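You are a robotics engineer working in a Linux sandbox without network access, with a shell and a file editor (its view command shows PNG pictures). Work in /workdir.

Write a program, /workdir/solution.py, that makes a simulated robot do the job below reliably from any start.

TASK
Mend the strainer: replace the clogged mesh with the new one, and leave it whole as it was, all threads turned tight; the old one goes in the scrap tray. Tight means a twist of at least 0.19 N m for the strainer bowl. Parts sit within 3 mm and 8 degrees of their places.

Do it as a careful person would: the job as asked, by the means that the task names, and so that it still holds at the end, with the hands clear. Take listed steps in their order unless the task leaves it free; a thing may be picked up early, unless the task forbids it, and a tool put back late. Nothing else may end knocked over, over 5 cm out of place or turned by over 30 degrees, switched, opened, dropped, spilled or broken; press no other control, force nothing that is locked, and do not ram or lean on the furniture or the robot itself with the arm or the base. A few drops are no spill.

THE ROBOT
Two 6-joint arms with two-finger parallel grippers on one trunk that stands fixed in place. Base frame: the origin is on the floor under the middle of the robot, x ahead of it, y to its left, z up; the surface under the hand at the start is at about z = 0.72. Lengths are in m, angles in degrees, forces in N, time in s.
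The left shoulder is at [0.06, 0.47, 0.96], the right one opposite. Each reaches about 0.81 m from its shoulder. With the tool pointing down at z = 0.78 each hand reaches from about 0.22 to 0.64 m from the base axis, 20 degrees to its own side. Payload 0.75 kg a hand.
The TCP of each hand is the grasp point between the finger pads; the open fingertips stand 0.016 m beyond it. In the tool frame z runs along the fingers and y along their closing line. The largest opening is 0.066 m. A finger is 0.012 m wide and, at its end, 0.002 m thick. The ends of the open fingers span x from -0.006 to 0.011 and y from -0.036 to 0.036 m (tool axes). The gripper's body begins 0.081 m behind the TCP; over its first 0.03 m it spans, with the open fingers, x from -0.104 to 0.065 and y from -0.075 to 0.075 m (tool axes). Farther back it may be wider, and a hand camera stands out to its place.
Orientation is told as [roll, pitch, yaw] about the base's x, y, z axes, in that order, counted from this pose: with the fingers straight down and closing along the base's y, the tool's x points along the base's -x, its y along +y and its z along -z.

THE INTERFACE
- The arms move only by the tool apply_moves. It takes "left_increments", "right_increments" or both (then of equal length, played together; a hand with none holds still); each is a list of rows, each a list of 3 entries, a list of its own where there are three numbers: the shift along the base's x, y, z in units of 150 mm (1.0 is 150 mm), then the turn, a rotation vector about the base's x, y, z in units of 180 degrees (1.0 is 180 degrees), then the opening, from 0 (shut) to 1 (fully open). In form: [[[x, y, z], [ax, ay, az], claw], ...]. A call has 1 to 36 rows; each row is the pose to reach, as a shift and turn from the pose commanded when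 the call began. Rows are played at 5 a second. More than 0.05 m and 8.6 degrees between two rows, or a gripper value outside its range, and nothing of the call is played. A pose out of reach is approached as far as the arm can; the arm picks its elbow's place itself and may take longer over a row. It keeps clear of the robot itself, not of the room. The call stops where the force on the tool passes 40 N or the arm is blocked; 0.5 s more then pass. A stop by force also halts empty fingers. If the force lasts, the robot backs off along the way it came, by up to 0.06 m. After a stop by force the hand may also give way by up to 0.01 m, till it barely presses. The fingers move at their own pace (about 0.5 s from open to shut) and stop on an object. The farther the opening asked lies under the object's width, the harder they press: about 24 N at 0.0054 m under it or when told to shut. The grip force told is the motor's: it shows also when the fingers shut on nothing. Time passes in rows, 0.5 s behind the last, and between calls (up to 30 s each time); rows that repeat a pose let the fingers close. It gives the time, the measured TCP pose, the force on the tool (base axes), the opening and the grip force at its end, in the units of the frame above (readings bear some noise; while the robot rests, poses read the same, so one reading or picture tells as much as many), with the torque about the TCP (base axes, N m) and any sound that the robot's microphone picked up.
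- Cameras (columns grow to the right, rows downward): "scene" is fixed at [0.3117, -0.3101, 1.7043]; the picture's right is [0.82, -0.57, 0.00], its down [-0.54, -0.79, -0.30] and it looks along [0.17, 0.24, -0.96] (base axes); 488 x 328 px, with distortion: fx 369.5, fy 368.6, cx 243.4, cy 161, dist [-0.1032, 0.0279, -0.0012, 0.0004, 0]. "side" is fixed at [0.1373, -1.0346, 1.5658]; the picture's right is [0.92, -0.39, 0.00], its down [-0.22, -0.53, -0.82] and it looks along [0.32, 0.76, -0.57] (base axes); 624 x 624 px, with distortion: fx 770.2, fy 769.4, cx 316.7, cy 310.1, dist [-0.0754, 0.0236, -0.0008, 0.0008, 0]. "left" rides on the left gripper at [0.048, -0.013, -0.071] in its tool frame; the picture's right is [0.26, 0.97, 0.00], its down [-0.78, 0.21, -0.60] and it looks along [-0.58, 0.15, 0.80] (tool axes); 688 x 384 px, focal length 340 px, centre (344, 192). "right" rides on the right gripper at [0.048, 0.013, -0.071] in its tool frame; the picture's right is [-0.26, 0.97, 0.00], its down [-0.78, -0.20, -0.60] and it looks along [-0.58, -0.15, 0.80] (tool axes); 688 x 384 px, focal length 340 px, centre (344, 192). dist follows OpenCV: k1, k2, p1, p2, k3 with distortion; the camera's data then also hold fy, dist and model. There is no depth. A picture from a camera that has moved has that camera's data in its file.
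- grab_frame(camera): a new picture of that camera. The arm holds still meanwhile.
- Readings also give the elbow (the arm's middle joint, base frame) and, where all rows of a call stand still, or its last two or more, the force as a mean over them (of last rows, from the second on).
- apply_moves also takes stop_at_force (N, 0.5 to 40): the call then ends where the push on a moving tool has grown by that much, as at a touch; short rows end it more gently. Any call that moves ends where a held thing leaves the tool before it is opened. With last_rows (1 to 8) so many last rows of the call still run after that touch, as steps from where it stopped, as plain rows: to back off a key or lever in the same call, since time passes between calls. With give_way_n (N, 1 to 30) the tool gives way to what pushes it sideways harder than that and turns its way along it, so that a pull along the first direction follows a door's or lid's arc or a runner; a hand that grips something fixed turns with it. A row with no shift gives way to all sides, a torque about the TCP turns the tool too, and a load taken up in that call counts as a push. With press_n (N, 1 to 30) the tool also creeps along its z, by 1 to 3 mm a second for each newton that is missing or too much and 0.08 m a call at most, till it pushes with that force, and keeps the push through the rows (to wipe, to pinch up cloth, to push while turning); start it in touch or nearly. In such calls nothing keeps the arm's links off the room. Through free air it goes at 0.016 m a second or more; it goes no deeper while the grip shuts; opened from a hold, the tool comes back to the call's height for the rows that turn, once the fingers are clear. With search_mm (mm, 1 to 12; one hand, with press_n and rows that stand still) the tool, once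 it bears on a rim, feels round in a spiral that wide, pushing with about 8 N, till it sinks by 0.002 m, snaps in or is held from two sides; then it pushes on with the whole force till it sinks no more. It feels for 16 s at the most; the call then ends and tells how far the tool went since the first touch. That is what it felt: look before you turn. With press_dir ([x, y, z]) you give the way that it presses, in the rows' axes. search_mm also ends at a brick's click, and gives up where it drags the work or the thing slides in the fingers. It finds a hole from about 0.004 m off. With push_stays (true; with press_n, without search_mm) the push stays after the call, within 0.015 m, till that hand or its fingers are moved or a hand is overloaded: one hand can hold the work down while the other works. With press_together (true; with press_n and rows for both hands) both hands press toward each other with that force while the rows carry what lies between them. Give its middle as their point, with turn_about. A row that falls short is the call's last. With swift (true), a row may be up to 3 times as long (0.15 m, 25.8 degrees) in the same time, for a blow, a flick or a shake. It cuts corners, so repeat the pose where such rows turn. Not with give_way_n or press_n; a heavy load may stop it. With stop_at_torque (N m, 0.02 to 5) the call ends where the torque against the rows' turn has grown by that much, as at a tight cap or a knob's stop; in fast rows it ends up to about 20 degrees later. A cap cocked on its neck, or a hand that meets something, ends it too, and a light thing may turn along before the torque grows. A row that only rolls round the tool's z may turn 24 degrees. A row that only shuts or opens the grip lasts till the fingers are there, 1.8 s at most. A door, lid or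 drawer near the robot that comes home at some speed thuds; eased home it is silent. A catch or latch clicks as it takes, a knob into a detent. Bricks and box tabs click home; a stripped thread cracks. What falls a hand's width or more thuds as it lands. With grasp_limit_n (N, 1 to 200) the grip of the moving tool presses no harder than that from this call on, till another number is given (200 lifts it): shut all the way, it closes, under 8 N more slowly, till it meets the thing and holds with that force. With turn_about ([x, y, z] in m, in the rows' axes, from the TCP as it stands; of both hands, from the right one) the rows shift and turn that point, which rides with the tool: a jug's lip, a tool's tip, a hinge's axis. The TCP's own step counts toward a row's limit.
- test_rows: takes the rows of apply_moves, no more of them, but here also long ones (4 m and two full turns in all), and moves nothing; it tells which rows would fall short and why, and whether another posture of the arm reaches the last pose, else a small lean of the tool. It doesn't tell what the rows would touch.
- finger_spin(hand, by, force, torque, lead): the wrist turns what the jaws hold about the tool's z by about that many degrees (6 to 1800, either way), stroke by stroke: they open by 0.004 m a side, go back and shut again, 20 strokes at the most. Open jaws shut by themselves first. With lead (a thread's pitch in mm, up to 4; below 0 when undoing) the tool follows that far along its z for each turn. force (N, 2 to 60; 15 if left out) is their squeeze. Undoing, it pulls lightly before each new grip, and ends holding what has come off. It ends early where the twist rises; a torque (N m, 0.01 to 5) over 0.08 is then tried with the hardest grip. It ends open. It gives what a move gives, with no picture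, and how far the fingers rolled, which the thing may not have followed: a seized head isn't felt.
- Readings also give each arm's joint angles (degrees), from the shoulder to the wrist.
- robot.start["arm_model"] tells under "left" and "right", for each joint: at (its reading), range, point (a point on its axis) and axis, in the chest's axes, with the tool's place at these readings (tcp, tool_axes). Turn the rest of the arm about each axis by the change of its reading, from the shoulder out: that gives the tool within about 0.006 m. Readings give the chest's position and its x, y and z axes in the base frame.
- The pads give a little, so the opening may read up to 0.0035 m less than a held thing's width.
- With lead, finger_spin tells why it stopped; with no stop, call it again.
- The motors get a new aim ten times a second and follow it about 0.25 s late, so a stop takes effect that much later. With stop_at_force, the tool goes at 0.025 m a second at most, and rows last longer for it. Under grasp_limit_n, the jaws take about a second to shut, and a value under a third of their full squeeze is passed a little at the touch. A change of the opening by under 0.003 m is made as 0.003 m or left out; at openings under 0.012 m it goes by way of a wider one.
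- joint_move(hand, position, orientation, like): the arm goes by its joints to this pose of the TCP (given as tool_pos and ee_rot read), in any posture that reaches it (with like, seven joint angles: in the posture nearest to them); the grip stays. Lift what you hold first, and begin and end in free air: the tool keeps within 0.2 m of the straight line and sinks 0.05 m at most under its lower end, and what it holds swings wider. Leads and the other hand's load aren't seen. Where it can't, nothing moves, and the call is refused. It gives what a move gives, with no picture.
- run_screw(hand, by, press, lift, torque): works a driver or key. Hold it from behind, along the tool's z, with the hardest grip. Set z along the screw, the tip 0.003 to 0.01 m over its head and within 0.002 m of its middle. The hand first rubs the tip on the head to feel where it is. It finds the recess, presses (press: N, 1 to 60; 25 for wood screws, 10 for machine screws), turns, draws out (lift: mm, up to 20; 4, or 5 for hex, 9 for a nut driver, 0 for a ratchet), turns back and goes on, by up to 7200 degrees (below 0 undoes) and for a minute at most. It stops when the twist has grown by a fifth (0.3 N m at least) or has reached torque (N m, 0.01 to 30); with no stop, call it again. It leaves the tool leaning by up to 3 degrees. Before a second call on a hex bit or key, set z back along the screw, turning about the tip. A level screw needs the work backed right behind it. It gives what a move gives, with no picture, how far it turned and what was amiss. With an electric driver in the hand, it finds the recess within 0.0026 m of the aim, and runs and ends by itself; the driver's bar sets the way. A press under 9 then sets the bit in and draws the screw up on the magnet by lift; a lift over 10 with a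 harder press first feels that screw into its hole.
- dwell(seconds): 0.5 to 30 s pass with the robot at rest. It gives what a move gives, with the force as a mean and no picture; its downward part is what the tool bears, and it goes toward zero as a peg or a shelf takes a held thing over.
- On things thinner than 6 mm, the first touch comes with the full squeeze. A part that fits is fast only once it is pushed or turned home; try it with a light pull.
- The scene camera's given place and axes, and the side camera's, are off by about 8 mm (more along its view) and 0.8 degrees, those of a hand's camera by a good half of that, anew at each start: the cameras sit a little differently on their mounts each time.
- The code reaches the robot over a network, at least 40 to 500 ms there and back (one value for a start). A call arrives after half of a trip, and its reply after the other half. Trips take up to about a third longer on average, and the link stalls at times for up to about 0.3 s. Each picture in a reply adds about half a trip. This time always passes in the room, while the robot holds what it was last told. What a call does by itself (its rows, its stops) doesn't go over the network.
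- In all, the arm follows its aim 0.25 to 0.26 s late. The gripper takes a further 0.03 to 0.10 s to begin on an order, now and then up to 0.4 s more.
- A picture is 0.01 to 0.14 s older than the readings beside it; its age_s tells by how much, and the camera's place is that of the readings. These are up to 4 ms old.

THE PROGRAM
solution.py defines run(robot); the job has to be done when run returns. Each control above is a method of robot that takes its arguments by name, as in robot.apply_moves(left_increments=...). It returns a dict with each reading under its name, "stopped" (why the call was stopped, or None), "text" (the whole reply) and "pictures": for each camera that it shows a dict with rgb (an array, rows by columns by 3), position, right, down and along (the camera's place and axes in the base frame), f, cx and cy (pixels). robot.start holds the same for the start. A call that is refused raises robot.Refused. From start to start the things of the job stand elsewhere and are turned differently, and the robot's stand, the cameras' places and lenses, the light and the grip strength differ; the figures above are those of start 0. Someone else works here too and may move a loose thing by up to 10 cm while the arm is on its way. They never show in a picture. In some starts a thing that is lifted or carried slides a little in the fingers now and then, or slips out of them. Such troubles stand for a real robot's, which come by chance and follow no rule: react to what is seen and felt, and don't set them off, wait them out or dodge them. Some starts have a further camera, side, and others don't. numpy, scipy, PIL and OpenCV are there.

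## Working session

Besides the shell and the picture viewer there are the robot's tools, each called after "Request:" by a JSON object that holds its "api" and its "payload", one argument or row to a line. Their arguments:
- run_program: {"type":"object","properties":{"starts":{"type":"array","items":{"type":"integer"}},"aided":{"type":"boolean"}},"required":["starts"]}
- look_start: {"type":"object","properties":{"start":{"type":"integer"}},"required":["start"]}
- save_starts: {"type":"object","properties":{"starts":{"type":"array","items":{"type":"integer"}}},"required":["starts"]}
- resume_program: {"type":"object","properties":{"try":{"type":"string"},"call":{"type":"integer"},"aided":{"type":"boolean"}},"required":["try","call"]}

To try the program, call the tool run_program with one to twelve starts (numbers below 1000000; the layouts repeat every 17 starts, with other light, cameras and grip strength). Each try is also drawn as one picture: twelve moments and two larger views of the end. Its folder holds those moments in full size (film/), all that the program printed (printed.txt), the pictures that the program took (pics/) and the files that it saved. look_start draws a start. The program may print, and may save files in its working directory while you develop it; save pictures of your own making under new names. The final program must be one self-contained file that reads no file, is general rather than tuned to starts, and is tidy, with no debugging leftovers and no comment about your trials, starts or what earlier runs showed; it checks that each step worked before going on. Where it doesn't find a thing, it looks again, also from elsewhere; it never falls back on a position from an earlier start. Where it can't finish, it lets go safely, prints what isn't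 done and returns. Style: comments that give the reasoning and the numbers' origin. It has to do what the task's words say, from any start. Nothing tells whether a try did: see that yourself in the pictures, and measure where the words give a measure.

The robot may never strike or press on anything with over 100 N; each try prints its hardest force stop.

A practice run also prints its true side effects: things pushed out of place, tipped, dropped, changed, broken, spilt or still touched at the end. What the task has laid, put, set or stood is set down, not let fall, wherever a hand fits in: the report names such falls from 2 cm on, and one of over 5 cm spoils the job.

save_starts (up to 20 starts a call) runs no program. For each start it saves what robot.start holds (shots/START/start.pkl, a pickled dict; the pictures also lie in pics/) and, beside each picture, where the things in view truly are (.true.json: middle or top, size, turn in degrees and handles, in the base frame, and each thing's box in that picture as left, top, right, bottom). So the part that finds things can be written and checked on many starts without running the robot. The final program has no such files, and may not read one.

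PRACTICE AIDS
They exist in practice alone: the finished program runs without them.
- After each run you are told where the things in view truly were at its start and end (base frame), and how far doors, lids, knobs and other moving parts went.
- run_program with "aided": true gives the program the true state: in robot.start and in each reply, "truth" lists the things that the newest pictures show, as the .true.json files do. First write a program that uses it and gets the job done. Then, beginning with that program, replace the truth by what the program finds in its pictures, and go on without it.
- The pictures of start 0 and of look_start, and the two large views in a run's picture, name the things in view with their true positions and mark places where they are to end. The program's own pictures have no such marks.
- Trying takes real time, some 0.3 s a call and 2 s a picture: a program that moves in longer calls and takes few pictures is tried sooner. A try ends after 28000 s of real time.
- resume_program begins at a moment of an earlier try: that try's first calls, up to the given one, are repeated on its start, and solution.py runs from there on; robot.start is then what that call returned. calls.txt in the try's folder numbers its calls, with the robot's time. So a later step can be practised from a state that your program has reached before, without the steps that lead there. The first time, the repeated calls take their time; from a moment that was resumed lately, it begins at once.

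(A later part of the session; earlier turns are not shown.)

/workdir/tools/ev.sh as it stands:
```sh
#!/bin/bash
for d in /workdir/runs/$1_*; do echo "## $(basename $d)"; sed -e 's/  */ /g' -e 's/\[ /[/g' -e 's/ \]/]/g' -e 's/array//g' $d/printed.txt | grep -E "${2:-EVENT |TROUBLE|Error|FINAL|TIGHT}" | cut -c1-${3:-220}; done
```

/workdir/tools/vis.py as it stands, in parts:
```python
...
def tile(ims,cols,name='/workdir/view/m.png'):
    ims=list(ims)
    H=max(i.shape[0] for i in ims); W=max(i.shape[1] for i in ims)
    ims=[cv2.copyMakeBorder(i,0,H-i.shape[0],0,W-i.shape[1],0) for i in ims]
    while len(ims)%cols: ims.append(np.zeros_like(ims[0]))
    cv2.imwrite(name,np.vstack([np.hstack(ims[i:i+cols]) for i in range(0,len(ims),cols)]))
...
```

Request:
{"api": "run_program", "payload": {
  "starts": [100,101,104,107,111,112],
  "aided": true
}}

```text
start 100: the program ran to its end; ended at 607 s after 308 calls; force stops 0; side effects: none; picture: runs/024_start100/film.png
truly, at the start (base frame, m): new mesh middle [0.478, 0.123, 0.765], turned -132.0 degrees; mesh plug middle [0.413, -0.03, 0.852], turned -90.0 degrees; strainer bowl middle [0.413, -0.03, 0.831], turned -90.0 degrees; clogged mesh middle [0.413, -0.03, 0.815], turned -90.0 degrees; scrap tray top [0.483, -0.28, 0.736], turned -90.0 degrees; strainer stand middle [0.413, -0.03, 0.765], turned -90.0 degrees; strainer kit board middle [0.453, -0.03, 0.732], turned -90.0 degrees; scrap tray middle [0.483, -0.28, 0.744], turned -90.0 degrees; leaflet middle [0.762, 0.072, 0.853], turned -87.0 degrees
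truly, at the end (base frame, m): new mesh middle [0.639, 0.109, 0.735], turned 29.0 degrees; mesh plug middle [0.412, -0.029, 0.801], turned -161.0 degrees; strainer bowl middle [0.413, -0.03, 0.831], turned -16.0 degrees; clogged mesh middle [0.486, -0.278, 0.769], turned -118.0 degrees; scrap tray top [0.483, -0.28, 0.736], turned -90.0 degrees; scrap tray middle [0.483, -0.28, 0.744], turned -90.0 degrees; blue thermometer middle [0.548, 0.474, 0.743], turned -90.0 degrees; red thermometer middle [0.548, 0.546, 0.743], turned -90.0 degrees; air vent middle [0.61, 0.474, 0.762], turned -90.0 degrees; square parts block middle [0.579, 0.51, 0.733], turned -90.0 degrees; strainer stand middle [0.413, -0.03, 0.765], turned -90.0 degrees; air vent middle [0.61, 0.546, 0.762], turned -90.0 degrees; blue valve cap middle [0.533, 0.615, 0.735], turned -90.0 degrees; strainer kit board middle [0.453, -0.03, 0.732], turned -90.0 degrees

start 101: the program ran to its end; ended at 603 s after 278 calls; force stops 0; side effects: none; picture: runs/024_start101/film.png
truly, at the start (base frame, m): new mesh middle [0.48, 0.043, 0.765], turned 107.0 degrees; mesh plug middle [0.463, -0.08, 0.852], turned -90.0 degrees; strainer bowl middle [0.463, -0.08, 0.831], turned -90.0 degrees; clogged mesh middle [0.463, -0.08, 0.815], turned -90.0 degrees; scrap tray top [0.533, -0.33, 0.736], turned -90.0 degrees; strainer stand middle [0.463, -0.08, 0.765], turned -90.0 degrees; scrap tray middle [0.533, -0.33, 0.744], turned -90.0 degrees; strainer kit board middle [0.503, -0.08, 0.732], turned -90.0 degrees
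truly, at the end (base frame, m): new mesh middle [0.463, -0.08, 0.815], turned 105.0 degrees; mesh plug middle [0.464, -0.08, 0.852], turned -84.0 degrees; strainer bowl middle [0.463, -0.08, 0.831], turned 18.0 degrees; clogged mesh middle [0.533, -0.329, 0.769], turned -128.0 degrees; scrap tray top [0.533, -0.33, 0.736], turned -90.0 degrees; scrap tray middle [0.533, -0.33, 0.744], turned -90.0 degrees; blue thermometer middle [0.598, 0.424, 0.743], turned -90.0 degrees; red thermometer middle [0.598, 0.496, 0.743], turned -90.0 degrees; strainer stand middle [0.463, -0.08, 0.765], turned -90.0 degrees; air vent middle [0.66, 0.424, 0.762], turned -90.0 degrees; square parts block middle [0.629, 0.46, 0.733], turned -90.0 degrees; blue valve cap middle [0.583, 0.565, 0.735], turned -90.0 degrees; strainer kit board middle [0.503, -0.08, 0.732], turned -90.0 degrees; air vent middle [0.66, 0.496, 0.762], turned -90.0 degrees

start 104: the program ran to its end; ended at 674 s after 297 calls; force stops 0; side effects: none; picture: runs/024_start104/film.png
truly, at the start (base frame, m): new mesh middle [0.553, 0.086, 0.765], turned 95.0 degrees; mesh plug middle [0.463, -0.08, 0.852], turned -90.0 degrees; strainer bowl middle [0.463, -0.08, 0.831], turned -90.0 degrees; clogged mesh middle [0.463, -0.08, 0.815], turned -90.0 degrees; scrap tray top [0.533, -0.33, 0.736], turned -90.0 degrees; strainer stand middle [0.463, -0.08, 0.765], turned -90.0 degrees; strainer kit board middle [0.503, -0.08, 0.732], turned -90.0 degrees; scrap tray middle [0.533, -0.33, 0.744], turned -90.0 degrees
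truly, at the end (base frame, m): new mesh middle [0.462, -0.08, 0.815], turned 80.0 degrees; mesh plug middle [0.463, -0.08, 0.852], turned -82.0 degrees; strainer bowl middle [0.463, -0.08, 0.831], turned 24.0 degrees; clogged mesh middle [0.532, -0.33, 0.769], turned -123.0 degrees; scrap tray top [0.533, -0.33, 0.736], turned -90.0 degrees; scrap tray middle [0.533, -0.33, 0.744], turned -90.0 degrees; blue thermometer middle [0.598, 0.424, 0.743], turned -90.0 degrees; strainer stand middle [0.463, -0.08, 0.765], turned -90.0 degrees; red thermometer middle [0.598, 0.496, 0.743], turned -90.0 degrees; air vent middle [0.66, 0.424, 0.762], turned -90.0 degrees; square parts block middle [0.629, 0.46, 0.733], turned -90.0 degrees; blue valve cap middle [0.583, 0.565, 0.735], turned -90.0 degrees; strainer kit board middle [0.503, -0.08, 0.732], turned -90.0 degrees; air vent middle [0.66, 0.496, 0.762], turned -90.0 degrees

start 107: the program ran to its end; ended at 715 s after 307 calls; force stops 0; side effects: none; picture: runs/024_start107/film.png
truly, at the start (base frame, m): new mesh middle [0.447, 0.204, 0.765], turned -56.0 degrees; mesh plug middle [0.463, -0.08, 0.852], turned -90.0 degrees; strainer bowl middle [0.463, -0.08, 0.831], turned -90.0 degrees; clogged mesh middle [0.463, -0.08, 0.815], turned -90.0 degrees; scrap tray top [0.533, -0.33, 0.736], turned -90.0 degrees; scrap tray middle [0.533, -0.33, 0.744], turned -90.0 degrees; strainer stand middle [0.463, -0.08, 0.765], turned -90.0 degrees; strainer kit board middle [0.503, -0.08, 0.732], turned -90.0 degrees
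truly, at the end (base frame, m): new mesh middle [0.463, -0.081, 0.815], turned -86.0 degrees; mesh plug middle [0.463, -0.081, 0.852], turned -90.0 degrees; strainer bowl middle [0.463, -0.08, 0.831], turned -47.0 degrees; clogged mesh middle [0.533, -0.328, 0.769], turned -119.0 degrees; scrap tray top [0.533, -0.33, 0.736], turned -90.0 degrees; scrap tray middle [0.533, -0.33, 0.744], turned -90.0 degrees; blue thermometer middle [0.598, 0.424, 0.743], turned -90.0 degrees; strainer stand middle [0.463, -0.08, 0.765], turned -90.0 degrees; red thermometer middle [0.598, 0.496, 0.743], turned -90.0 degrees; air vent middle [0.66, 0.424, 0.762], turned -90.0 degrees; square parts block middle [0.629, 0.46, 0.733], turned -90.0 degrees; strainer kit board middle [0.503, -0.08, 0.732], turned -90.0 degrees; blue valve cap middle [0.583, 0.565, 0.735], turned -90.0 degrees; air vent middle [0.66, 0.496, 0.762], turned -90.0 degrees

start 111: the program crashed; ended at 55 s after 27 calls; force stops 2, the hardest at 40 N; side effects: none; picture: runs/024_start111/film.png
truly, at the start (base frame, m): new mesh middle [0.449, 0.17, 0.765], turned 36.0 degrees; mesh plug middle [0.463, -0.03, 0.852], turned -90.0 degrees; strainer bowl middle [0.463, -0.03, 0.831], turned -90.0 degrees; clogged mesh middle [0.463, -0.03, 0.815], turned -90.0 degrees; scrap tray top [0.533, -0.28, 0.736], turned -90.0 degrees; strainer stand middle [0.463, -0.03, 0.765], turned -90.0 degrees; strainer kit board middle [0.503, -0.03, 0.732], turned -90.0 degrees; scrap tray middle [0.533, -0.28, 0.744], turned -90.0 degrees
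truly, at the end (base frame, m): new mesh middle [0.449, 0.17, 0.765], turned 36.0 degrees; mesh plug middle [0.461, -0.031, 0.852], turned -85.0 degrees; strainer bowl middle [0.462, -0.031, 0.832], turned 74.0 degrees; clogged mesh middle [0.462, -0.031, 0.815], turned -85.0 degrees; scrap tray top [0.533, -0.28, 0.736], turned -90.0 degrees; strainer stand middle [0.462, -0.031, 0.765], turned -85.0 degrees; strainer kit board middle [0.503, -0.03, 0.732], turned -90.0 degrees; scrap tray middle [0.533, -0.28, 0.744], turned -90.0 degrees; leaflet middle [0.784, -0.019, 0.853], turned -89.0 degrees; blue thermometer middle [0.598, 0.474, 0.743], turned -90.0 degrees; red thermometer middle [0.598, 0.546, 0.743], turned -90.0 degrees; air vent middle [0.66, 0.474, 0.762], turned -90.0 degrees; square parts block middle [0.629, 0.51, 0.733], turned -90.0 degrees





















































































































































































































































































































































































































































































































































































































































































































































































































































































































































































































































































































































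Traceback (most recent call last):
  File "/workdir/tools/aided1.py", line 158, in run
    try: Job(robot).run()
         ~~~~~~~~~~~~~~^^
  File "/workdir/tools/aided1.py", line 150, in run
    s.turn(1)
    ~~~~~~^^^
  File "/workdir/tools/aided1.py", line 133, in turn
    s.swing(g,t,-way*T,z,z); s.see(a,BOWL,'stroke'); settle(a,tool_for(a,with_z(a.stand[:3,3],z),g,-way*T),n=3,tol=.001)
    ~~~~~~~^^^^^^^^^^^^^^^^
  File "/workdir/tools/aided1.py", line 121, in swing
    r=a.follow(P,free=a.claw>0,**kw)
  File "/workdir/src/d_arm.py", line 141, in follow
    reply = self.play(aims[1:] + aims[-1:] * hold + rest, **options)
  File "/workdir/src/d_arm.py", line 119, in play
    reply = self.robot.apply_moves(**{self.name + "_increments": rows}, **options)
  File "/workdir/tools/devlog.py", line 12, in g
    r=f(**kw); s.n+=1; s.note(r); LOG.append((k,kw,{a:b for a,b in r.items() if a!='pictures'})); return r
Refused: row 1 steps farther than a row can; nothing moved

start 112: the program ran to its end; ended at 239 s after 105 calls; force stops 1, the hardest at 40 N; side effects: none; picture: runs/024_start112/film.png
truly, at the start (base frame, m): new mesh middle [0.547, 0.312, 0.765], turned -143.0 degrees; mesh plug middle [0.463, 0.07, 0.852], turned -90.0 degrees; strainer bowl middle [0.463, 0.07, 0.831], turned -90.0 degrees; clogged mesh middle [0.463, 0.07, 0.815], turned -90.0 degrees; scrap tray top [0.533, -0.18, 0.736], turned -90.0 degrees; strainer stand middle [0.463, 0.07, 0.765], turned -90.0 degrees; scrap tray middle [0.533, -0.18, 0.744], turned -90.0 degrees; strainer kit board middle [0.503, 0.07, 0.732], turned -90.0 degrees
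truly, at the end (base frame, m): new mesh middle [0.547, 0.312, 0.765], turned -143.0 degrees; mesh plug middle [0.521, -0.084, 0.745], turned -152.0 degrees; strainer bowl middle [0.405, 0.399, 0.776], turned 63.0 degrees; clogged mesh middle [0.463, 0.07, 0.815], turned -89.0 degrees; scrap tray top [0.533, -0.18, 0.736], turned -90.0 degrees; scrap tray middle [0.533, -0.18, 0.744], turned -90.0 degrees; strainer stand middle [0.463, 0.07, 0.765], turned -90.0 degrees; strainer kit board middle [0.503, 0.07, 0.732], turned -90.0 degrees; blue thermometer middle [0.598, 0.574, 0.743], turned -90.0 degrees
```

```bash
cd /workdir; tools/ev.sh 024
```

```text
## 024_start100
EVENT slide new mesh lifted [-1.03 -0.58 -6.56] 2 0.0275
EVENT blocked new mesh
EVENT slide new mesh down [-2.25 3.66 3.17] 1 0.0275
EVENT blocked new mesh
EVENT blocked new mesh
EVENT moved strainer bowl [-57. -271. 731.5] [-70. -185. 731.5] 0
TIGHT at 1134
FINAL [('strainer bowl', ([0. , 0. , 786.5]), 0), ('mesh plug', ([-1. , 1. , 788.5]), 115), ('new mesh', ([226., 139., 702.]), 90), ('clogged mesh', ([73., -248., 736.]), 0)]
## 024_start101
EVENT slide new mesh gripped [0.05 -2.06 -5.45] 0 0.0281
TIGHT at 1092
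FINAL [('strainer bowl', ([0. , 0. , 786.5]), 0), ('mesh plug', ([1. , 0. , 839.5]), 0), ('new mesh', ([0., 0., 782.]), 0), ('clogged mesh', ([70., -249., 736.]), 0)]
## 024_start104
EVENT stop strainer bowl stopped in row 9 (right hand): the held thing left the tool; the commanded pose is now the measured one 0.0 ["right joints allow a turn about the tool's z of: [10.0, -330.0]", 'stopped in row 9 (
EVENT slide strainer bowl stop [0.13 0.96 -77.84] 0 0.0
EVENT after loss strainer bowl (([0. , 0. , 0.79]), 0)
TIGHT at 1086
FINAL [('strainer bowl', ([0. , 0. , 786.5]), 0), ('mesh plug', ([0. , 0. , 839.5]), 0), ('new mesh', ([-1., 0., 782.]), 0), ('clogged mesh', ([69., -250., 736.]), 0)]
## 024_start107
EVENT blocked new mesh
EVENT slide new mesh hover [-1.4 1.6 2.48] 9 0.0279
EVENT slide new mesh entered [-2.15 1.4 2.66] 10 0.0279
EVENT slide new mesh down [-3.42 3.44 7.06] 9 0.0279
EVENT blocked new mesh
EVENT slide new mesh hover [0.29 0. 0.09] 8 0.0279
EVENT slide new mesh entered [1.08 0.11 0.72] 8 0.0276
EVENT blocked new mesh
TIGHT at 1158
FINAL [('strainer bowl', ([0. , 0. , 786.5]), 0), ('mesh plug', ([0. , -1. , 839.5]), 0), ('new mesh', ([0., -1., 782.]), 0), ('clogged mesh', ([70., -248., 736.]), 0)]
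## 024_start111
## 024_start112
EVENT stop mesh plug stopped in row 17 (left hand): the force on the tool passed its limit at 40 N (the readings are from after the stop); the commanded pose is now the measured one 0.0134 ["left joints allow a turn abou
EVENT slide mesh plug stop [-1.36 2.03 -0.2] 4 0.0134
EVENT after loss mesh plug (([0.06, -0.15, 0.73]), 122)
TROUBLE mesh plug lies
```

```bash
cd /workdir; f(){ sed -e 's/  */ /g' -e 's/\[ /[/g' -e 's/ \]/]/g' -e 's/tau \[[^]]*\]//' -e 's/ sd \[.*//' runs/024_start$1/printed.txt | grep -v '^$'; }; f 111 | grep -v "look#\|truth" | head -22 | cut -c1-250; echo; f 112 | grep -A40 "move mesh plug" | grep -v "look#\|truth\|in hand" | cut -c1-230 | head -14; echo;  f 100 | grep -A85 "move new mesh" | grep -v "look#"| cut -c1-200 | sed -e 's/stand \[0. 0.\] -90.0//' | tail -58 | head -42
```

```text
left True [49.39 -16.19 -73.89]
right True [46.34 12.49 -74.8]
go 3 left [-132.9 380.1 990.] miss [-0.67 -0.34 3.64 -0.25 -0.75 -0.15] F [-1.4 -1.1 -0.5]  lag [-0.16 -0.59 -0.44 0.07 0.08 -0.03] w 0.0659 None
=== turn 1 right lean 0 T 150
go 5 right [-7.84 -8.62 906.5] miss [-0.64 -0.29 5.33 0.21 -0.17 0.04] F [-11.1 -12.4 -3.]  lag [-0.02 -0.71 -0.62 -0.02 -0.14 0.02] w 0.0659 None
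go 7 right [1.99 1.6 891.5] miss [-3.25 -5.14 0.8 -0.12 0.1 -0.02] F [3. 2.1 1.5]  lag [0.07 -2.14 1.59 0. -1.4 0.09] w 0.0659 None
go 9 right [1.9 1.31 846.5] miss [1.55 0.79 6.54 0.57 -0.54 -0.22] F [4.4 4.2 0.4]  lag [0.01 -0.76 -0.54 0. 0.19 -0.14] w 0.0659 None
settle 14 x3 right [-0.9 -3.61 846.5] miss [-0.15 -0.23 -1.21 -0.01 0.07 0.02] F [-4.1 -4.2 -1.5] None
 swing 16 150 foot [-3.35 -2.09 787.48] F [2.3 0.7 -17.7] Mz -0.02 lag6 0.00 stopped in row 19 (right hand): the force on the tool passed its limit at 40 N (the readings are from after the stop); the commanded pose is now the measured one ['stops so 
settle 22 x3 right [-0.9 -3.61 848.17] miss [4.52 11.85 -4.96 7.83 -0.74 -39.01] F [-8.2 -8.2 -2.1] None
 swing 25 150 foot [23.37 30.44 781.79] F [-10.2 -15.8 2.9] Mz -0.38 lag6 -295.96 None ['right hand out of reach, approached as far as the arm can: row 1 (row 1: joint 6 at its end (1 is at the shoulder); short by 0.002 m and 7.0 degrees)', 'stops so
Traceback (most recent call last):
 File "/workdir/tools/aided1.py", line 158, in run
 try: Job(robot).run()
 ~~~~~~~~~~~~~~^^
 File "/workdir/tools/aided1.py", line 150, in run
 s.turn(1)
 ~~~~~~^^^

=== move mesh plug left lean 24
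go 77 left [-69.86 332.96 900.] miss [1.28 0.05 0.21 -0.02 -0.09 -0.06] F [-1.9 0.8 -1.]  lag [0.01 -1.1 -0.16 0.01 0.03 0.1] w 0.0659 None
go 78 left [-2.56 5.42 905.] miss [-2.92 1.98 -4.27 0.42 0.58 -0.12] F [-2.7 0.7 -0.9]  lag [-0.06 -1.08 -0.87 -0.13 -0.03 0.15] w 0.0659 None
go 80 left [-2.56 5.42 895.59] miss [-1.44 1.36 -1.54 0.3 0.35 -0.29] F [-5.6 3.9 -1.5]  lag [0.08 -1.1 -0.6 -0.14 -0.33 0.37] w 0.0659 None
go 82 left [-2.56 5.42 867.59] miss [-0.17 -0.43 -3.48 0.19 0.2 0.09] F [2.8 -1.6 -0.7]  lag [0.02 -1.6 -0.19 0.03 0. -0.08] w 0.0659 None
settle 87 x4 left [-2.56 5.42 867.59] miss [0.18 -0.15 -0.33 -0.15 0.07 -0.14] F [-1. 0.9 -1.6] None
grip 88 t 206.2 pos [-1.96 5.59 867.56] z [10. -21.03 -52.35] roll 151 F [0.08 0.18 0.05] M [0.04, 0.07, -0.01] w 0.0134 26.0 ["left joints allow a turn about the tool's z of: [320.0, -20.0]"]
go 90 left [-2.56 5.42 879.59] miss [0.49 0.83 -1.44 0.04 -0.03 -0.04] F [-0.2 1. -0.8]  lag [0.01 -1.31 -0.72 -0.16 0.26 0.26] w 0.0134 None
go 91 left [-2.56 5.42 917.59] miss [0.87 0.23 -1. 0.03 0.02 -0.04] F [0.9 -2.1 -0.6]  lag [-0.03 -1.46 -0.56 -0.18 0.11 0.25] w 0.0134 None
go 93 left [5.71 -44.46 917.59] miss [2.38 1.58 -2.74 0.17 0.12 0.25] F [-4.2 4.2 -2.2]  lag [0.21 -1.71 -0.52 -0.09 0.09 0.12] w 0.0134 None
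go 94 left [18.06 -119.33 810.09] miss [-0. -0.01 -3.01 0.49 0.13 -0.03] F [4.6 -4.4 -0.4]  lag [-0. -2.4 0.72 0.24 -0.72 -0.14] w 0.0134 None
go 96 left [18.06 -119.33 768.09] miss [8.09 -4.53 42.24 -2.14 -1.97 1.24] F [-8.5 7.4 23.9]  lag [0.09 2.08 -0.62 0.64 -0.37 -1.43] w 0.0134 None
go 98 left [18.06 -119.33 758.09] miss [9.98 -7.64 56.25 -2.99 -2.52 1.44] F [8.9 -11.4 6.5]  lag [-0.16 0.89 1.32 0. 0. 0.] w 0.0134 stopped in row 17 (left hand): the force on the tool passed its limit at 40 N (the readings are 
EVENT stop mesh plug stopped in row 17 (left hand): the force on the tool passed its limit at 40 N (the readings are from after the stop); the commanded pose is now the measured one 0.0134 ["left joints allow a turn about the tool

grip 144 t 293.7 pos [62.54 158.75 772.59] z [9.9 -16.88 -53.85] roll 141 F [0.96 -0.39 -0.37] M [-0.06, -0.17, 0.01] w 0.0275 13.3 ["left joints allow a turn about the tool's z of: [310.0, -30.0]"]
 truth new mesh [69. 156. 732.] 1 
 in hand off [3.65 2.01 -0.1]
go 146 left [58.55 155.78 784.59] miss [-0.84 0.92 -3.29 0.18 0.12 0.09] F [1.5 -1.6 -2.]  lag [-0.03 -1.63 -0.45 0.15 0.25 -0.14] w 0.0275 None
go 147 left [58.55 155.78 822.59] miss [0.57 0.17 -0.89 0.15 0.13 0.19] F [3.1 -1.8 -1.9]  lag [0.01 -1.62 -0.12 0.29 -0.16 -0.41] w 0.0275 None
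 truth new mesh [65. 153. 774.] 2 
 in hand off [-1.03 -0.58 -6.56]
EVENT slide new mesh lifted [-1.03 -0.58 -6.56] 2 0.0275
go 149 left [21.18 65.43 879.16] miss [-0.34 1.09 -0.76 0.17 0.15 0.07] F [0.6 -0.1 -1.1]  lag [0.01 -1.39 -0.43 0.19 -0.11 -0.22] w 0.0275 None
go 150 left [-4.38 4.67 879.16] miss [1.61 -0.56 -2.61 0.08 -0.07 0.12] F [3.2 -3.1 -0.3]  lag [0. -1.91 0.09 0.29 0.02 -0.26] w 0.0275 None
 truth new mesh [0. 2. 829.] 1 
 in hand off [-0.49 1.19 0.54]
go 152 left [9.13 3.71 850.16] miss [0.85 -0.42 -0.64 0.05 -0.02 0.01] F [5.6 -7.1 0.6]  lag [-0.04 -1.91 0.22 0.22 -0.19 -0.18] w 0.0275 None
 truth new mesh [14. 0. 803.] 1 
 in hand off [-1.09 1.12 0.91]
settle 157 x4 left [10.2 4.05 848.16] miss [0.2 -1.69 1.24 -0.4 -0.08 -0.18] F [4.9 -4.3 0.7] None
go 158 left [10.2 4.05 841.16] miss [0.01 0.12 4.02 0.05 -0.25 -0.2] F [-5.1 6.3 -0.7]  lag [-0.07 -1.48 -0.36 0.26 -0.28 -0.] w 0.0275 None
 truth new mesh [14. 1. 799.] 1 
 in hand off [-1.31 1.44 1.1]
go 160 left [10.2 4.05 827.16] miss [2.51 -4.03 16.53 -1.46 -0.65 -0.13] F [-4.7 4.8 3.7]  lag [0.08 -0.68 0.2 -0.51 -0.27 0.31] w 0.0275 None
 truth new mesh [16. -3. 798.] 2 
 in hand off [-1.71 2.82 1.17]
EVENT blocked new mesh
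go 162 left [10.51 4.14 850.16] miss [0.08 0.3 0.2 0.19 -0.09 0.05] F [1.8 -1.6 -0.7]  lag [-0.07 -1.86 -0.36 0.3 -0.08 -0.24] w 0.0275 None
 truth new mesh [13. 2. 804.] 3 
 in hand off [-2.16 1.68 0.87]
settle 167 x4 left [10.56 4.14 848.16] miss [0.28 -0.85 2.48 -0.28 -0.11 -0.25] F [-2.6 3.6 -0.5] None
go 168 left [10.56 4.14 841.16] miss [1.4 -0.17 2.75 -0.27 -0.3 0.27] F [6.1 -6.5 4.7]  lag [-0.02 -1.57 -0.26 0.09 0.05 -0.21] w 0.0275 None
 truth new mesh [15. 0. 798.] 2 
 in hand off [-1.65 1.47 1.12]
go 170 left [10.56 4.14 827.16] miss [2.53 -3.58 14.52 -1.38 -0.83 0.09] F [-4.1 5.5 2.6]  lag [-0.03 -0.64 0.01 -0.31 0.02 0.08] w 0.0275 None
 truth new mesh [16. -1. 798.] 1 
 in hand off [-2.25 3.66 3.17]
EVENT slide new mesh down [-2.25 3.66 3.17] 1 0.0275
EVENT blocked new mesh
go 172 left [12.8 0.57 846.87] miss [0.79 1.43 -0.2 0.2 0.02 0.29] F [-5.6 5.6 -1.9]  lag [0.01 -1.78 -0.3 0.18 -0.25 -0.28] w 0.0275 None
 truth new mesh [16. 0. 803.] 3 
 in hand off [-0.07 -1.12 0.26]
settle 177 x4 left [12.81 0.57 844.87] miss [-0.06 1.16 -1.13 0.25 -0.17 0.05] F [-5.1 5.2 -2.1] None
go 178 left [12.81 0.57 837.87] miss [1.2 -1.2 4.13 -0.43 -0.34 0.1] F [5.7 -6.4 3.1]  lag [0.06 -1.38 -0.1 0. 0.06 -0.08] w 0.0275 None
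 truth new mesh [16. -3. 798.] 2 
 in hand off [-0.35 -0.93 -0.18]
```

```bash
cd /workdir; f(){ sed -e 's/  */ /g' -e 's/\[ /[/g' -e 's/ \]/]/g' -e 's/tau \[[^]]*\]//' runs/024_start$1/printed.txt | grep -v '^$'; }; f 100 | grep "look#.* left" | head -9 | cut -c1-200;  f 107 | grep -A70 "move new mesh" | grep -v "^settle" | sed -e 's/stand \[0. 0.\] -90.0//' -e 's/lag.*//' -e 's/ sd .*//' | tail -50 | head -34 | cut -c1-160
```

```text
 look#0 call 0 left hits 62 / 161 stand [3.15 -0.49 -1.17] change [-17.87 22.8 10.31 -1.68 -3.32 -1.3] sd [3.34 4.42 3.54]
 look#39 call 135 far new mesh left hits 73 / 185 stand [12.59 -0.83 -2.16] change [10.73 -24.35 -14.62 2.97 1.79 2.77] sd [2.5 1.67 0.81]
 look#40 call 137 over new mesh left hits 49 / 90 stand [13.14 -0.9 -0.83] change [1.4 1.1 -0.75 -0.05 0.13 0.04] sd [2.08 1.48 0.64]
 look#41 call 139 around new mesh left hits 25 / 29 stand [13.14 -0.9 -0.83] change [0. 0. 0. 0. 0. 0.] sd [2.17 1.48 1.09]
 look#42 call 145 gripped new mesh left hits 25 / 27 stand [13.14 -0.9 -0.83] change [0. 0. 0. 0. 0. 0.] sd [2.35 1.59 1.36]
 look#43 call 148 lifted new mesh left hits 44 / 86 stand [13.21 -0.88 -0.7] change [0.64 0.3 -0.52 -0.02 0.13 -0.03] sd [2.04 1.56 0.69]
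 look#44 call 151 carried new mesh left hits 40 / 96 stand [13.59 -0.89 -0.6] change [-1.05 1.16 -0.91 0.17 0.16 0.03] sd [1.9 1.59 0.58]
 look#45 call 153 hover new mesh left hits 45 / 106 stand [14.67 -0.54 -0.24] change [0.88 0.25 -0.25 -0.13 0.31 0.04] sd [1.73 1.53 0.54]
 look#46 call 159 entered new mesh left hits 45 / 107 stand [14.91 -0.47 -0.15] change [0.48 -0.07 -0.13 0.04 0.05 0.04] sd [1.68 1.49 0.51]
 truth new mesh [-13. 283. 783.] 1 
 in hand off [2.06 -0.05 0.47]
go 140 left [-8.83 119.53 871.66] miss [-0.2 -0.14 -1.53 0.18 -0.02 -0.26] F [-1.5 1.9 -1.3]  
go 141 left [-1.79 6.15 871.66] miss [-2.69 1.73 -11.25 0.75 0.62 -0.03] F [9.3 -11.7 0.]  
 look#44 call 142 carried new mesh left hits 100 / 100 stand [0.03 0.6 0.03] change [-2.34 0.23 -0.49 -0.25 0.88 0.03]
 truth new mesh [-6. 1. 820.] 1 
 in hand off [0.07 -1.31 -0.18]
go 143 left [-1.76 6.75 842.66] miss [0.23 1.93 -0.01 0.41 0.05 0.02] F [-1.4 1.5 -0.2]  
 look#45 call 144 hover new mesh left hits 105 / 109 stand [0.05 0.54 0.01] change [0.19 0.18 0.01 0.03 0.16 0.02]
 truth new mesh [0. 2. 803.] 1 
 in hand off [-0.31 -1.01 0.05]
go 149 left [-1.74 6.69 833.66] miss [0.15 -0.48 3.69 -0.1 -0.16 -0.16] F [-8.9 10.2 -1.6]  
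 look#46 call 150 entered new mesh left hits 105 / 108 stand [0.1 0.52 0.02] change [0.55 -0.28 -0.19 0.03 0.08 0.01]
 truth new mesh [0. -1. 798.] 1 
 in hand off [-0.78 -0.73 0.48]
go 151 left [-1.74 6.69 819.66] miss [0.87 -0.69 5.42 -0.46 -0.23 -0.07] F [2.6 -3.5 1.1]  
 look#47 call 152 down new mesh left hits 100 / 106 stand [0.12 0.5 0.01] change [0.07 -0.09 -0.21 0.03 0.09 0.]
 truth new mesh [-1. 1. 788.] 1 
 in hand off [-2.09 1.53 2.75]
EVENT blocked new mesh
go 153 left [-1.67 6.64 842.66] miss [-0.5 1.45 -7.69 0.49 0.39 0.12] F [-0.2 0.9 -2.1]  
 look#48 call 154 hover new mesh left hits 91 / 108 stand [0.14 0.48 0.] change [0.07 0.11 0.28 -0. 0.06 -0.01]
 truth new mesh [-2. 4. 798.] 9 
 in hand off [-1.4 1.6 2.48]
EVENT slide new mesh hover [-1.4 1.6 2.48] 9 0.0279
go 159 left [-1.65 6.63 833.66] miss [0.91 0.22 -0.5 -0.01 -0.1 0.02] F [6.8 -7. -0.5]  
 look#49 call 160 entered new mesh left hits 94 / 107 stand [0.16 0.47 0.] change [0.05 -0.12 -0.16 0.02 0.03 -0.02]
 truth new mesh [-1. 2. 796.] 10 
 in hand off [-2.15 1.4 2.66]
EVENT slide new mesh entered [-2.15 1.4 2.66] 10 0.0279
go 161 left [-1.65 6.63 819.66] miss [1.79 -1.35 9.05 -0.61 -0.56 0.24] F [-3.3 3.4 1.9]  
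 look#50 call 162 down new mesh left hits 91 / 105 stand [0.17 0.46 0.] change [0.08 -0.17 -0.2 0.01 0.01 -0.]
 truth new mesh [-1. 2. 796.] 9 
 in hand off [-3.42 3.44 7.06]
```

```bash
cd /workdir; f(){ sed -e 's/  */ /g' -e 's/\[ /[/g' -e 's/ \]/]/g' runs/024_start$1/printed.txt | grep -v '^$'; }; f 107 | grep "^go.* left" | cut -c1-200 | sed -e 's/ w 0.*//' | head -20; python3 - <<'EOF'
import pickle,numpy as np
np.set_printoptions(precision=2,suppress=True,linewidth=200)
L=pickle.load(open('/workdir/runs/024_start107/log.pkl','rb'))
for i in range(135,156):
    k,kw,r=L[i]
    if k=='apply_moves': print(i+1,len(kw['left_increments']),r['left_joint angles'],[l for l in r['text'].split('\n') if not l.startswith(('left_','right_','chest','time_s')) and 'joints allow' not in l])
EOF
```

```text
go 3 left [-133.1 429.9 990.2] miss [-1.45 -0.44 5.14 -0.35 -0.94 -0.1] F [-0.6 0.7 1.] tau [0.12 0.49 0.23] lag [-0.2 -0.25 -0.51 0.03 0.03 -0.1]
go 128 left [-19.72 289.21 905.] miss [1.04 0.53 0.37 0.13 0.01 0.19] F [0.56 0.03 -0.18] tau [0.11 -0.13 0.03] lag [-0.08 -1.21 -0.29 0.38 -0.14 -0.46]
go 130 left [-19.72 289.21 828.66] miss [2.81 -0.5 1.17 -0.12 -0.38 -0.09] F [0.6 -1.6 -0.4] tau [-0.43 -0.21 0.18] lag [-0.02 -1.34 -0.02 -0.07 0.01 0.25]
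go 132 left [-19.72 289.21 771.66] miss [-1.34 1.09 0.15 -0.01 0.01 -0.03] F [-3.2 1.3 -1.] tau [-0.14 -0.41 -1.01] lag [0.05 -1.08 -0.67 -0.51 0.06 0.61]
go 137 left [-19.72 289.21 783.66] miss [-0.55 0.19 -0.58 0.07 0.19 0.13] F [3.1 -0.9 -0.8] tau [0.26 -0.3 0.6] lag [0.06 -1.16 -0.28 0.31 -0.06 -0.45]
go 138 left [-19.72 289.21 821.66] miss [0.52 -1.01 0.66 -0.18 -0.05 -0.17] F [0.4 0.1 -0.4] tau [0.11 -0.16 -0.02] lag [0.05 -1.17 -0.23 -0.39 -0.14 0.49]
go 140 left [-8.83 119.53 871.66] miss [-0.2 -0.14 -1.53 0.18 -0.02 -0.26] F [-1.5 1.9 -1.3] tau [0.18 -0.43 -0.65] lag [0. -1.37 -0.24 0.02 -0.09 0.29]
go 141 left [-1.79 6.15 871.66] miss [-2.69 1.73 -11.25 0.75 0.62 -0.03] F [9.3 -11.7 0.] tau [-0.21 -1.19 0.39] lag [-0.1 -1.57 -1.41 -0.06 0.54 0.22]
go 143 left [-1.76 6.75 842.66] miss [0.23 1.93 -0.01 0.41 0.05 0.02] F [-1.4 1.5 -0.2] tau [-0.06 0.01 -0.14] lag [0.05 -1.11 -0.55 0.21 -0.3 0.09]
go 149 left [-1.74 6.69 833.66] miss [0.15 -0.48 3.69 -0.1 -0.16 -0.16] F [-8.9 10.2 -1.6] tau [-0.18 -0.19 -1.08] lag [-0.06 -1.29 -0.24 0.13 -0.35 0.13]
go 151 left [-1.74 6.69 819.66] miss [0.87 -0.69 5.42 -0.46 -0.23 -0.07] F [2.6 -3.5 1.1] tau [-0.14 0.46 0.57] lag [0.02 -1.01 -0.56 -0.11 0.01 0.26]
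go 153 left [-1.67 6.64 842.66] miss [-0.5 1.45 -7.69 0.49 0.39 0.12] F [-0.2 0.9 -2.1] tau [0.25 -1.18 -0.66] lag [-0.02 -2.07 -0.67 0.14 0.1 -0.03]
go 159 left [-1.65 6.63 833.66] miss [0.91 0.22 -0.5 -0.01 -0.1 0.02] F [6.8 -7. -0.5] tau [0.44 -0.79 0.33] lag [-0.02 -1.91 -0.56 0.06 0.11 0.12]
go 161 left [-1.65 6.63 819.66] miss [1.79 -1.35 9.05 -0.61 -0.56 0.24] F [-3.3 3.4 1.9] tau [-0.21 1.32 0.3] lag [-0.08 -1.06 -0.62 0.18 0.14 -0.21]
go 163 left [1.71 3.23 835.52] miss [0.53 -1. 1.54 -0.16 -0.11 -0.25] F [-1. 0.7 -1.2] tau [-0.19 -0.64 -0.4] lag [-0.06 -2.03 0.01 -0.1 -0.27 0.31]
go 169 left [1.73 3.21 826.52] miss [-1.03 0.86 1.29 -0.13 0.29 -0.05] F [-1.4 1.3 -1.4] tau [-0.14 -0.74 -0.5] lag [0.01 -1.56 -0.71 -0.42 -0.08 0.33]
go 171 left [1.73 3.21 812.52] miss [0.7 -3.12 14.68 -1.02 -0.6 0.07] F [1.4 -2.3 6.8] tau [-0.23 3.88 2.14] lag [-0.15 -0.82 0.05 -0.1 -0.24 -0.09]
go 175 left [-1.61 6.59 878.66] miss [-0.83 1.37 0.9 -0. -0.06 0.13] F [-5.9 5.8 -1.8] tau [-0.48 -0.24 -0.69] lag [-0.07 -1.27 -1.32 0.04 0.43 0.08]
go 177 left [-19.73 31.39 930.] miss [-0.85 1.18 -1.32 0.28 0.16 -0.17] F [-5.4 7.1 -3.7] tau [0.23 -0.73 -1.32] lag [0.03 -1.76 -0.5 -0.01 -0.24 0.28]
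go 178 left [-133.1 429.9 990.2] miss [-1.3 0.54 4. -0.49 -1.26 0.19] F [0.4 -0.9 0.5] tau [-0.2 -0.02 0.2] lag [-0.04 -0.45 -0.69 0.04 0.43 -0.09]
137 8 [28.4, 28.0, 0.0, 113.9, 46.1, 17.3, 109.9] []
138 9 [28.4, 22.5, 0.0, 113.2, 36.4, 21.9, 120.0] []
140 14 [43.3, 35.2, 0.0, 78.8, 19.5, 41.3, 140.5] []
141 11 [50.2, 58.5, 0.0, 36.5, 14.9, 60.2, 148.4] []
143 9 [50.1, 59.1, 0.0, 38.8, 14.3, 56.4, 147.5] []
145 6 [50.1, 59.5, 0.0, 39.0, 14.4, 55.5, 147.5] []
146 6 [50.2, 59.5, 0.0, 38.1, 14.4, 56.2, 147.6] []
147 6 [50.2, 59.5, 0.0, 38.3, 14.4, 56.1, 147.5] []
148 6 [50.2, 59.6, 0.0, 39.0, 14.5, 55.6, 147.3] []
149 8 [50.2, 59.7, 0.0, 38.9, 14.5, 55.2, 147.1] []
151 11 [50.2, 60.1, 0.0, 40.6, 15.1, 52.7, 146.5] []
153 8 [50.2, 59.4, 0.0, 39.6, 14.4, 55.3, 147.5] []
155 6 [50.2, 59.3, 0.0, 39.7, 14.7, 55.1, 147.1] []
156 6 [50.2, 59.3, 0.0, 39.8, 14.5, 54.9, 147.5] []
```

```bash
cd /workdir; cat > tools/pick.py <<'EOF'
import sys; sys.path.insert(0,'/workdir/tools')
from vis import *
def views(run): return pickle.load(open(f'/workdir/runs/{run}/views.pkl','rb'))
def find(V,tag,n=0):
    c=[v for v in V if v['tag'].startswith(tag)]; return c[n] if len(c)>abs(n)-(n<0) else None
EOF
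python3 - <<'EOF'
import sys; sys.path.insert(0,'/workdir/tools')
from pick import *
ims=[]
for run in('024_start100','024_start107','022_start0'):
    V=views(run)
    for tag,n in(('gripped new',0),('hover new',0),('after new',0),('over strainer bowl',-3),('carried strainer bowl',-1)):
        v=find(V,tag,n); ims.append(v['picture']['rgb'][0:330,200:470,::-1].copy())
tile(ims,5)
EOF
```

```text
(no output)
```

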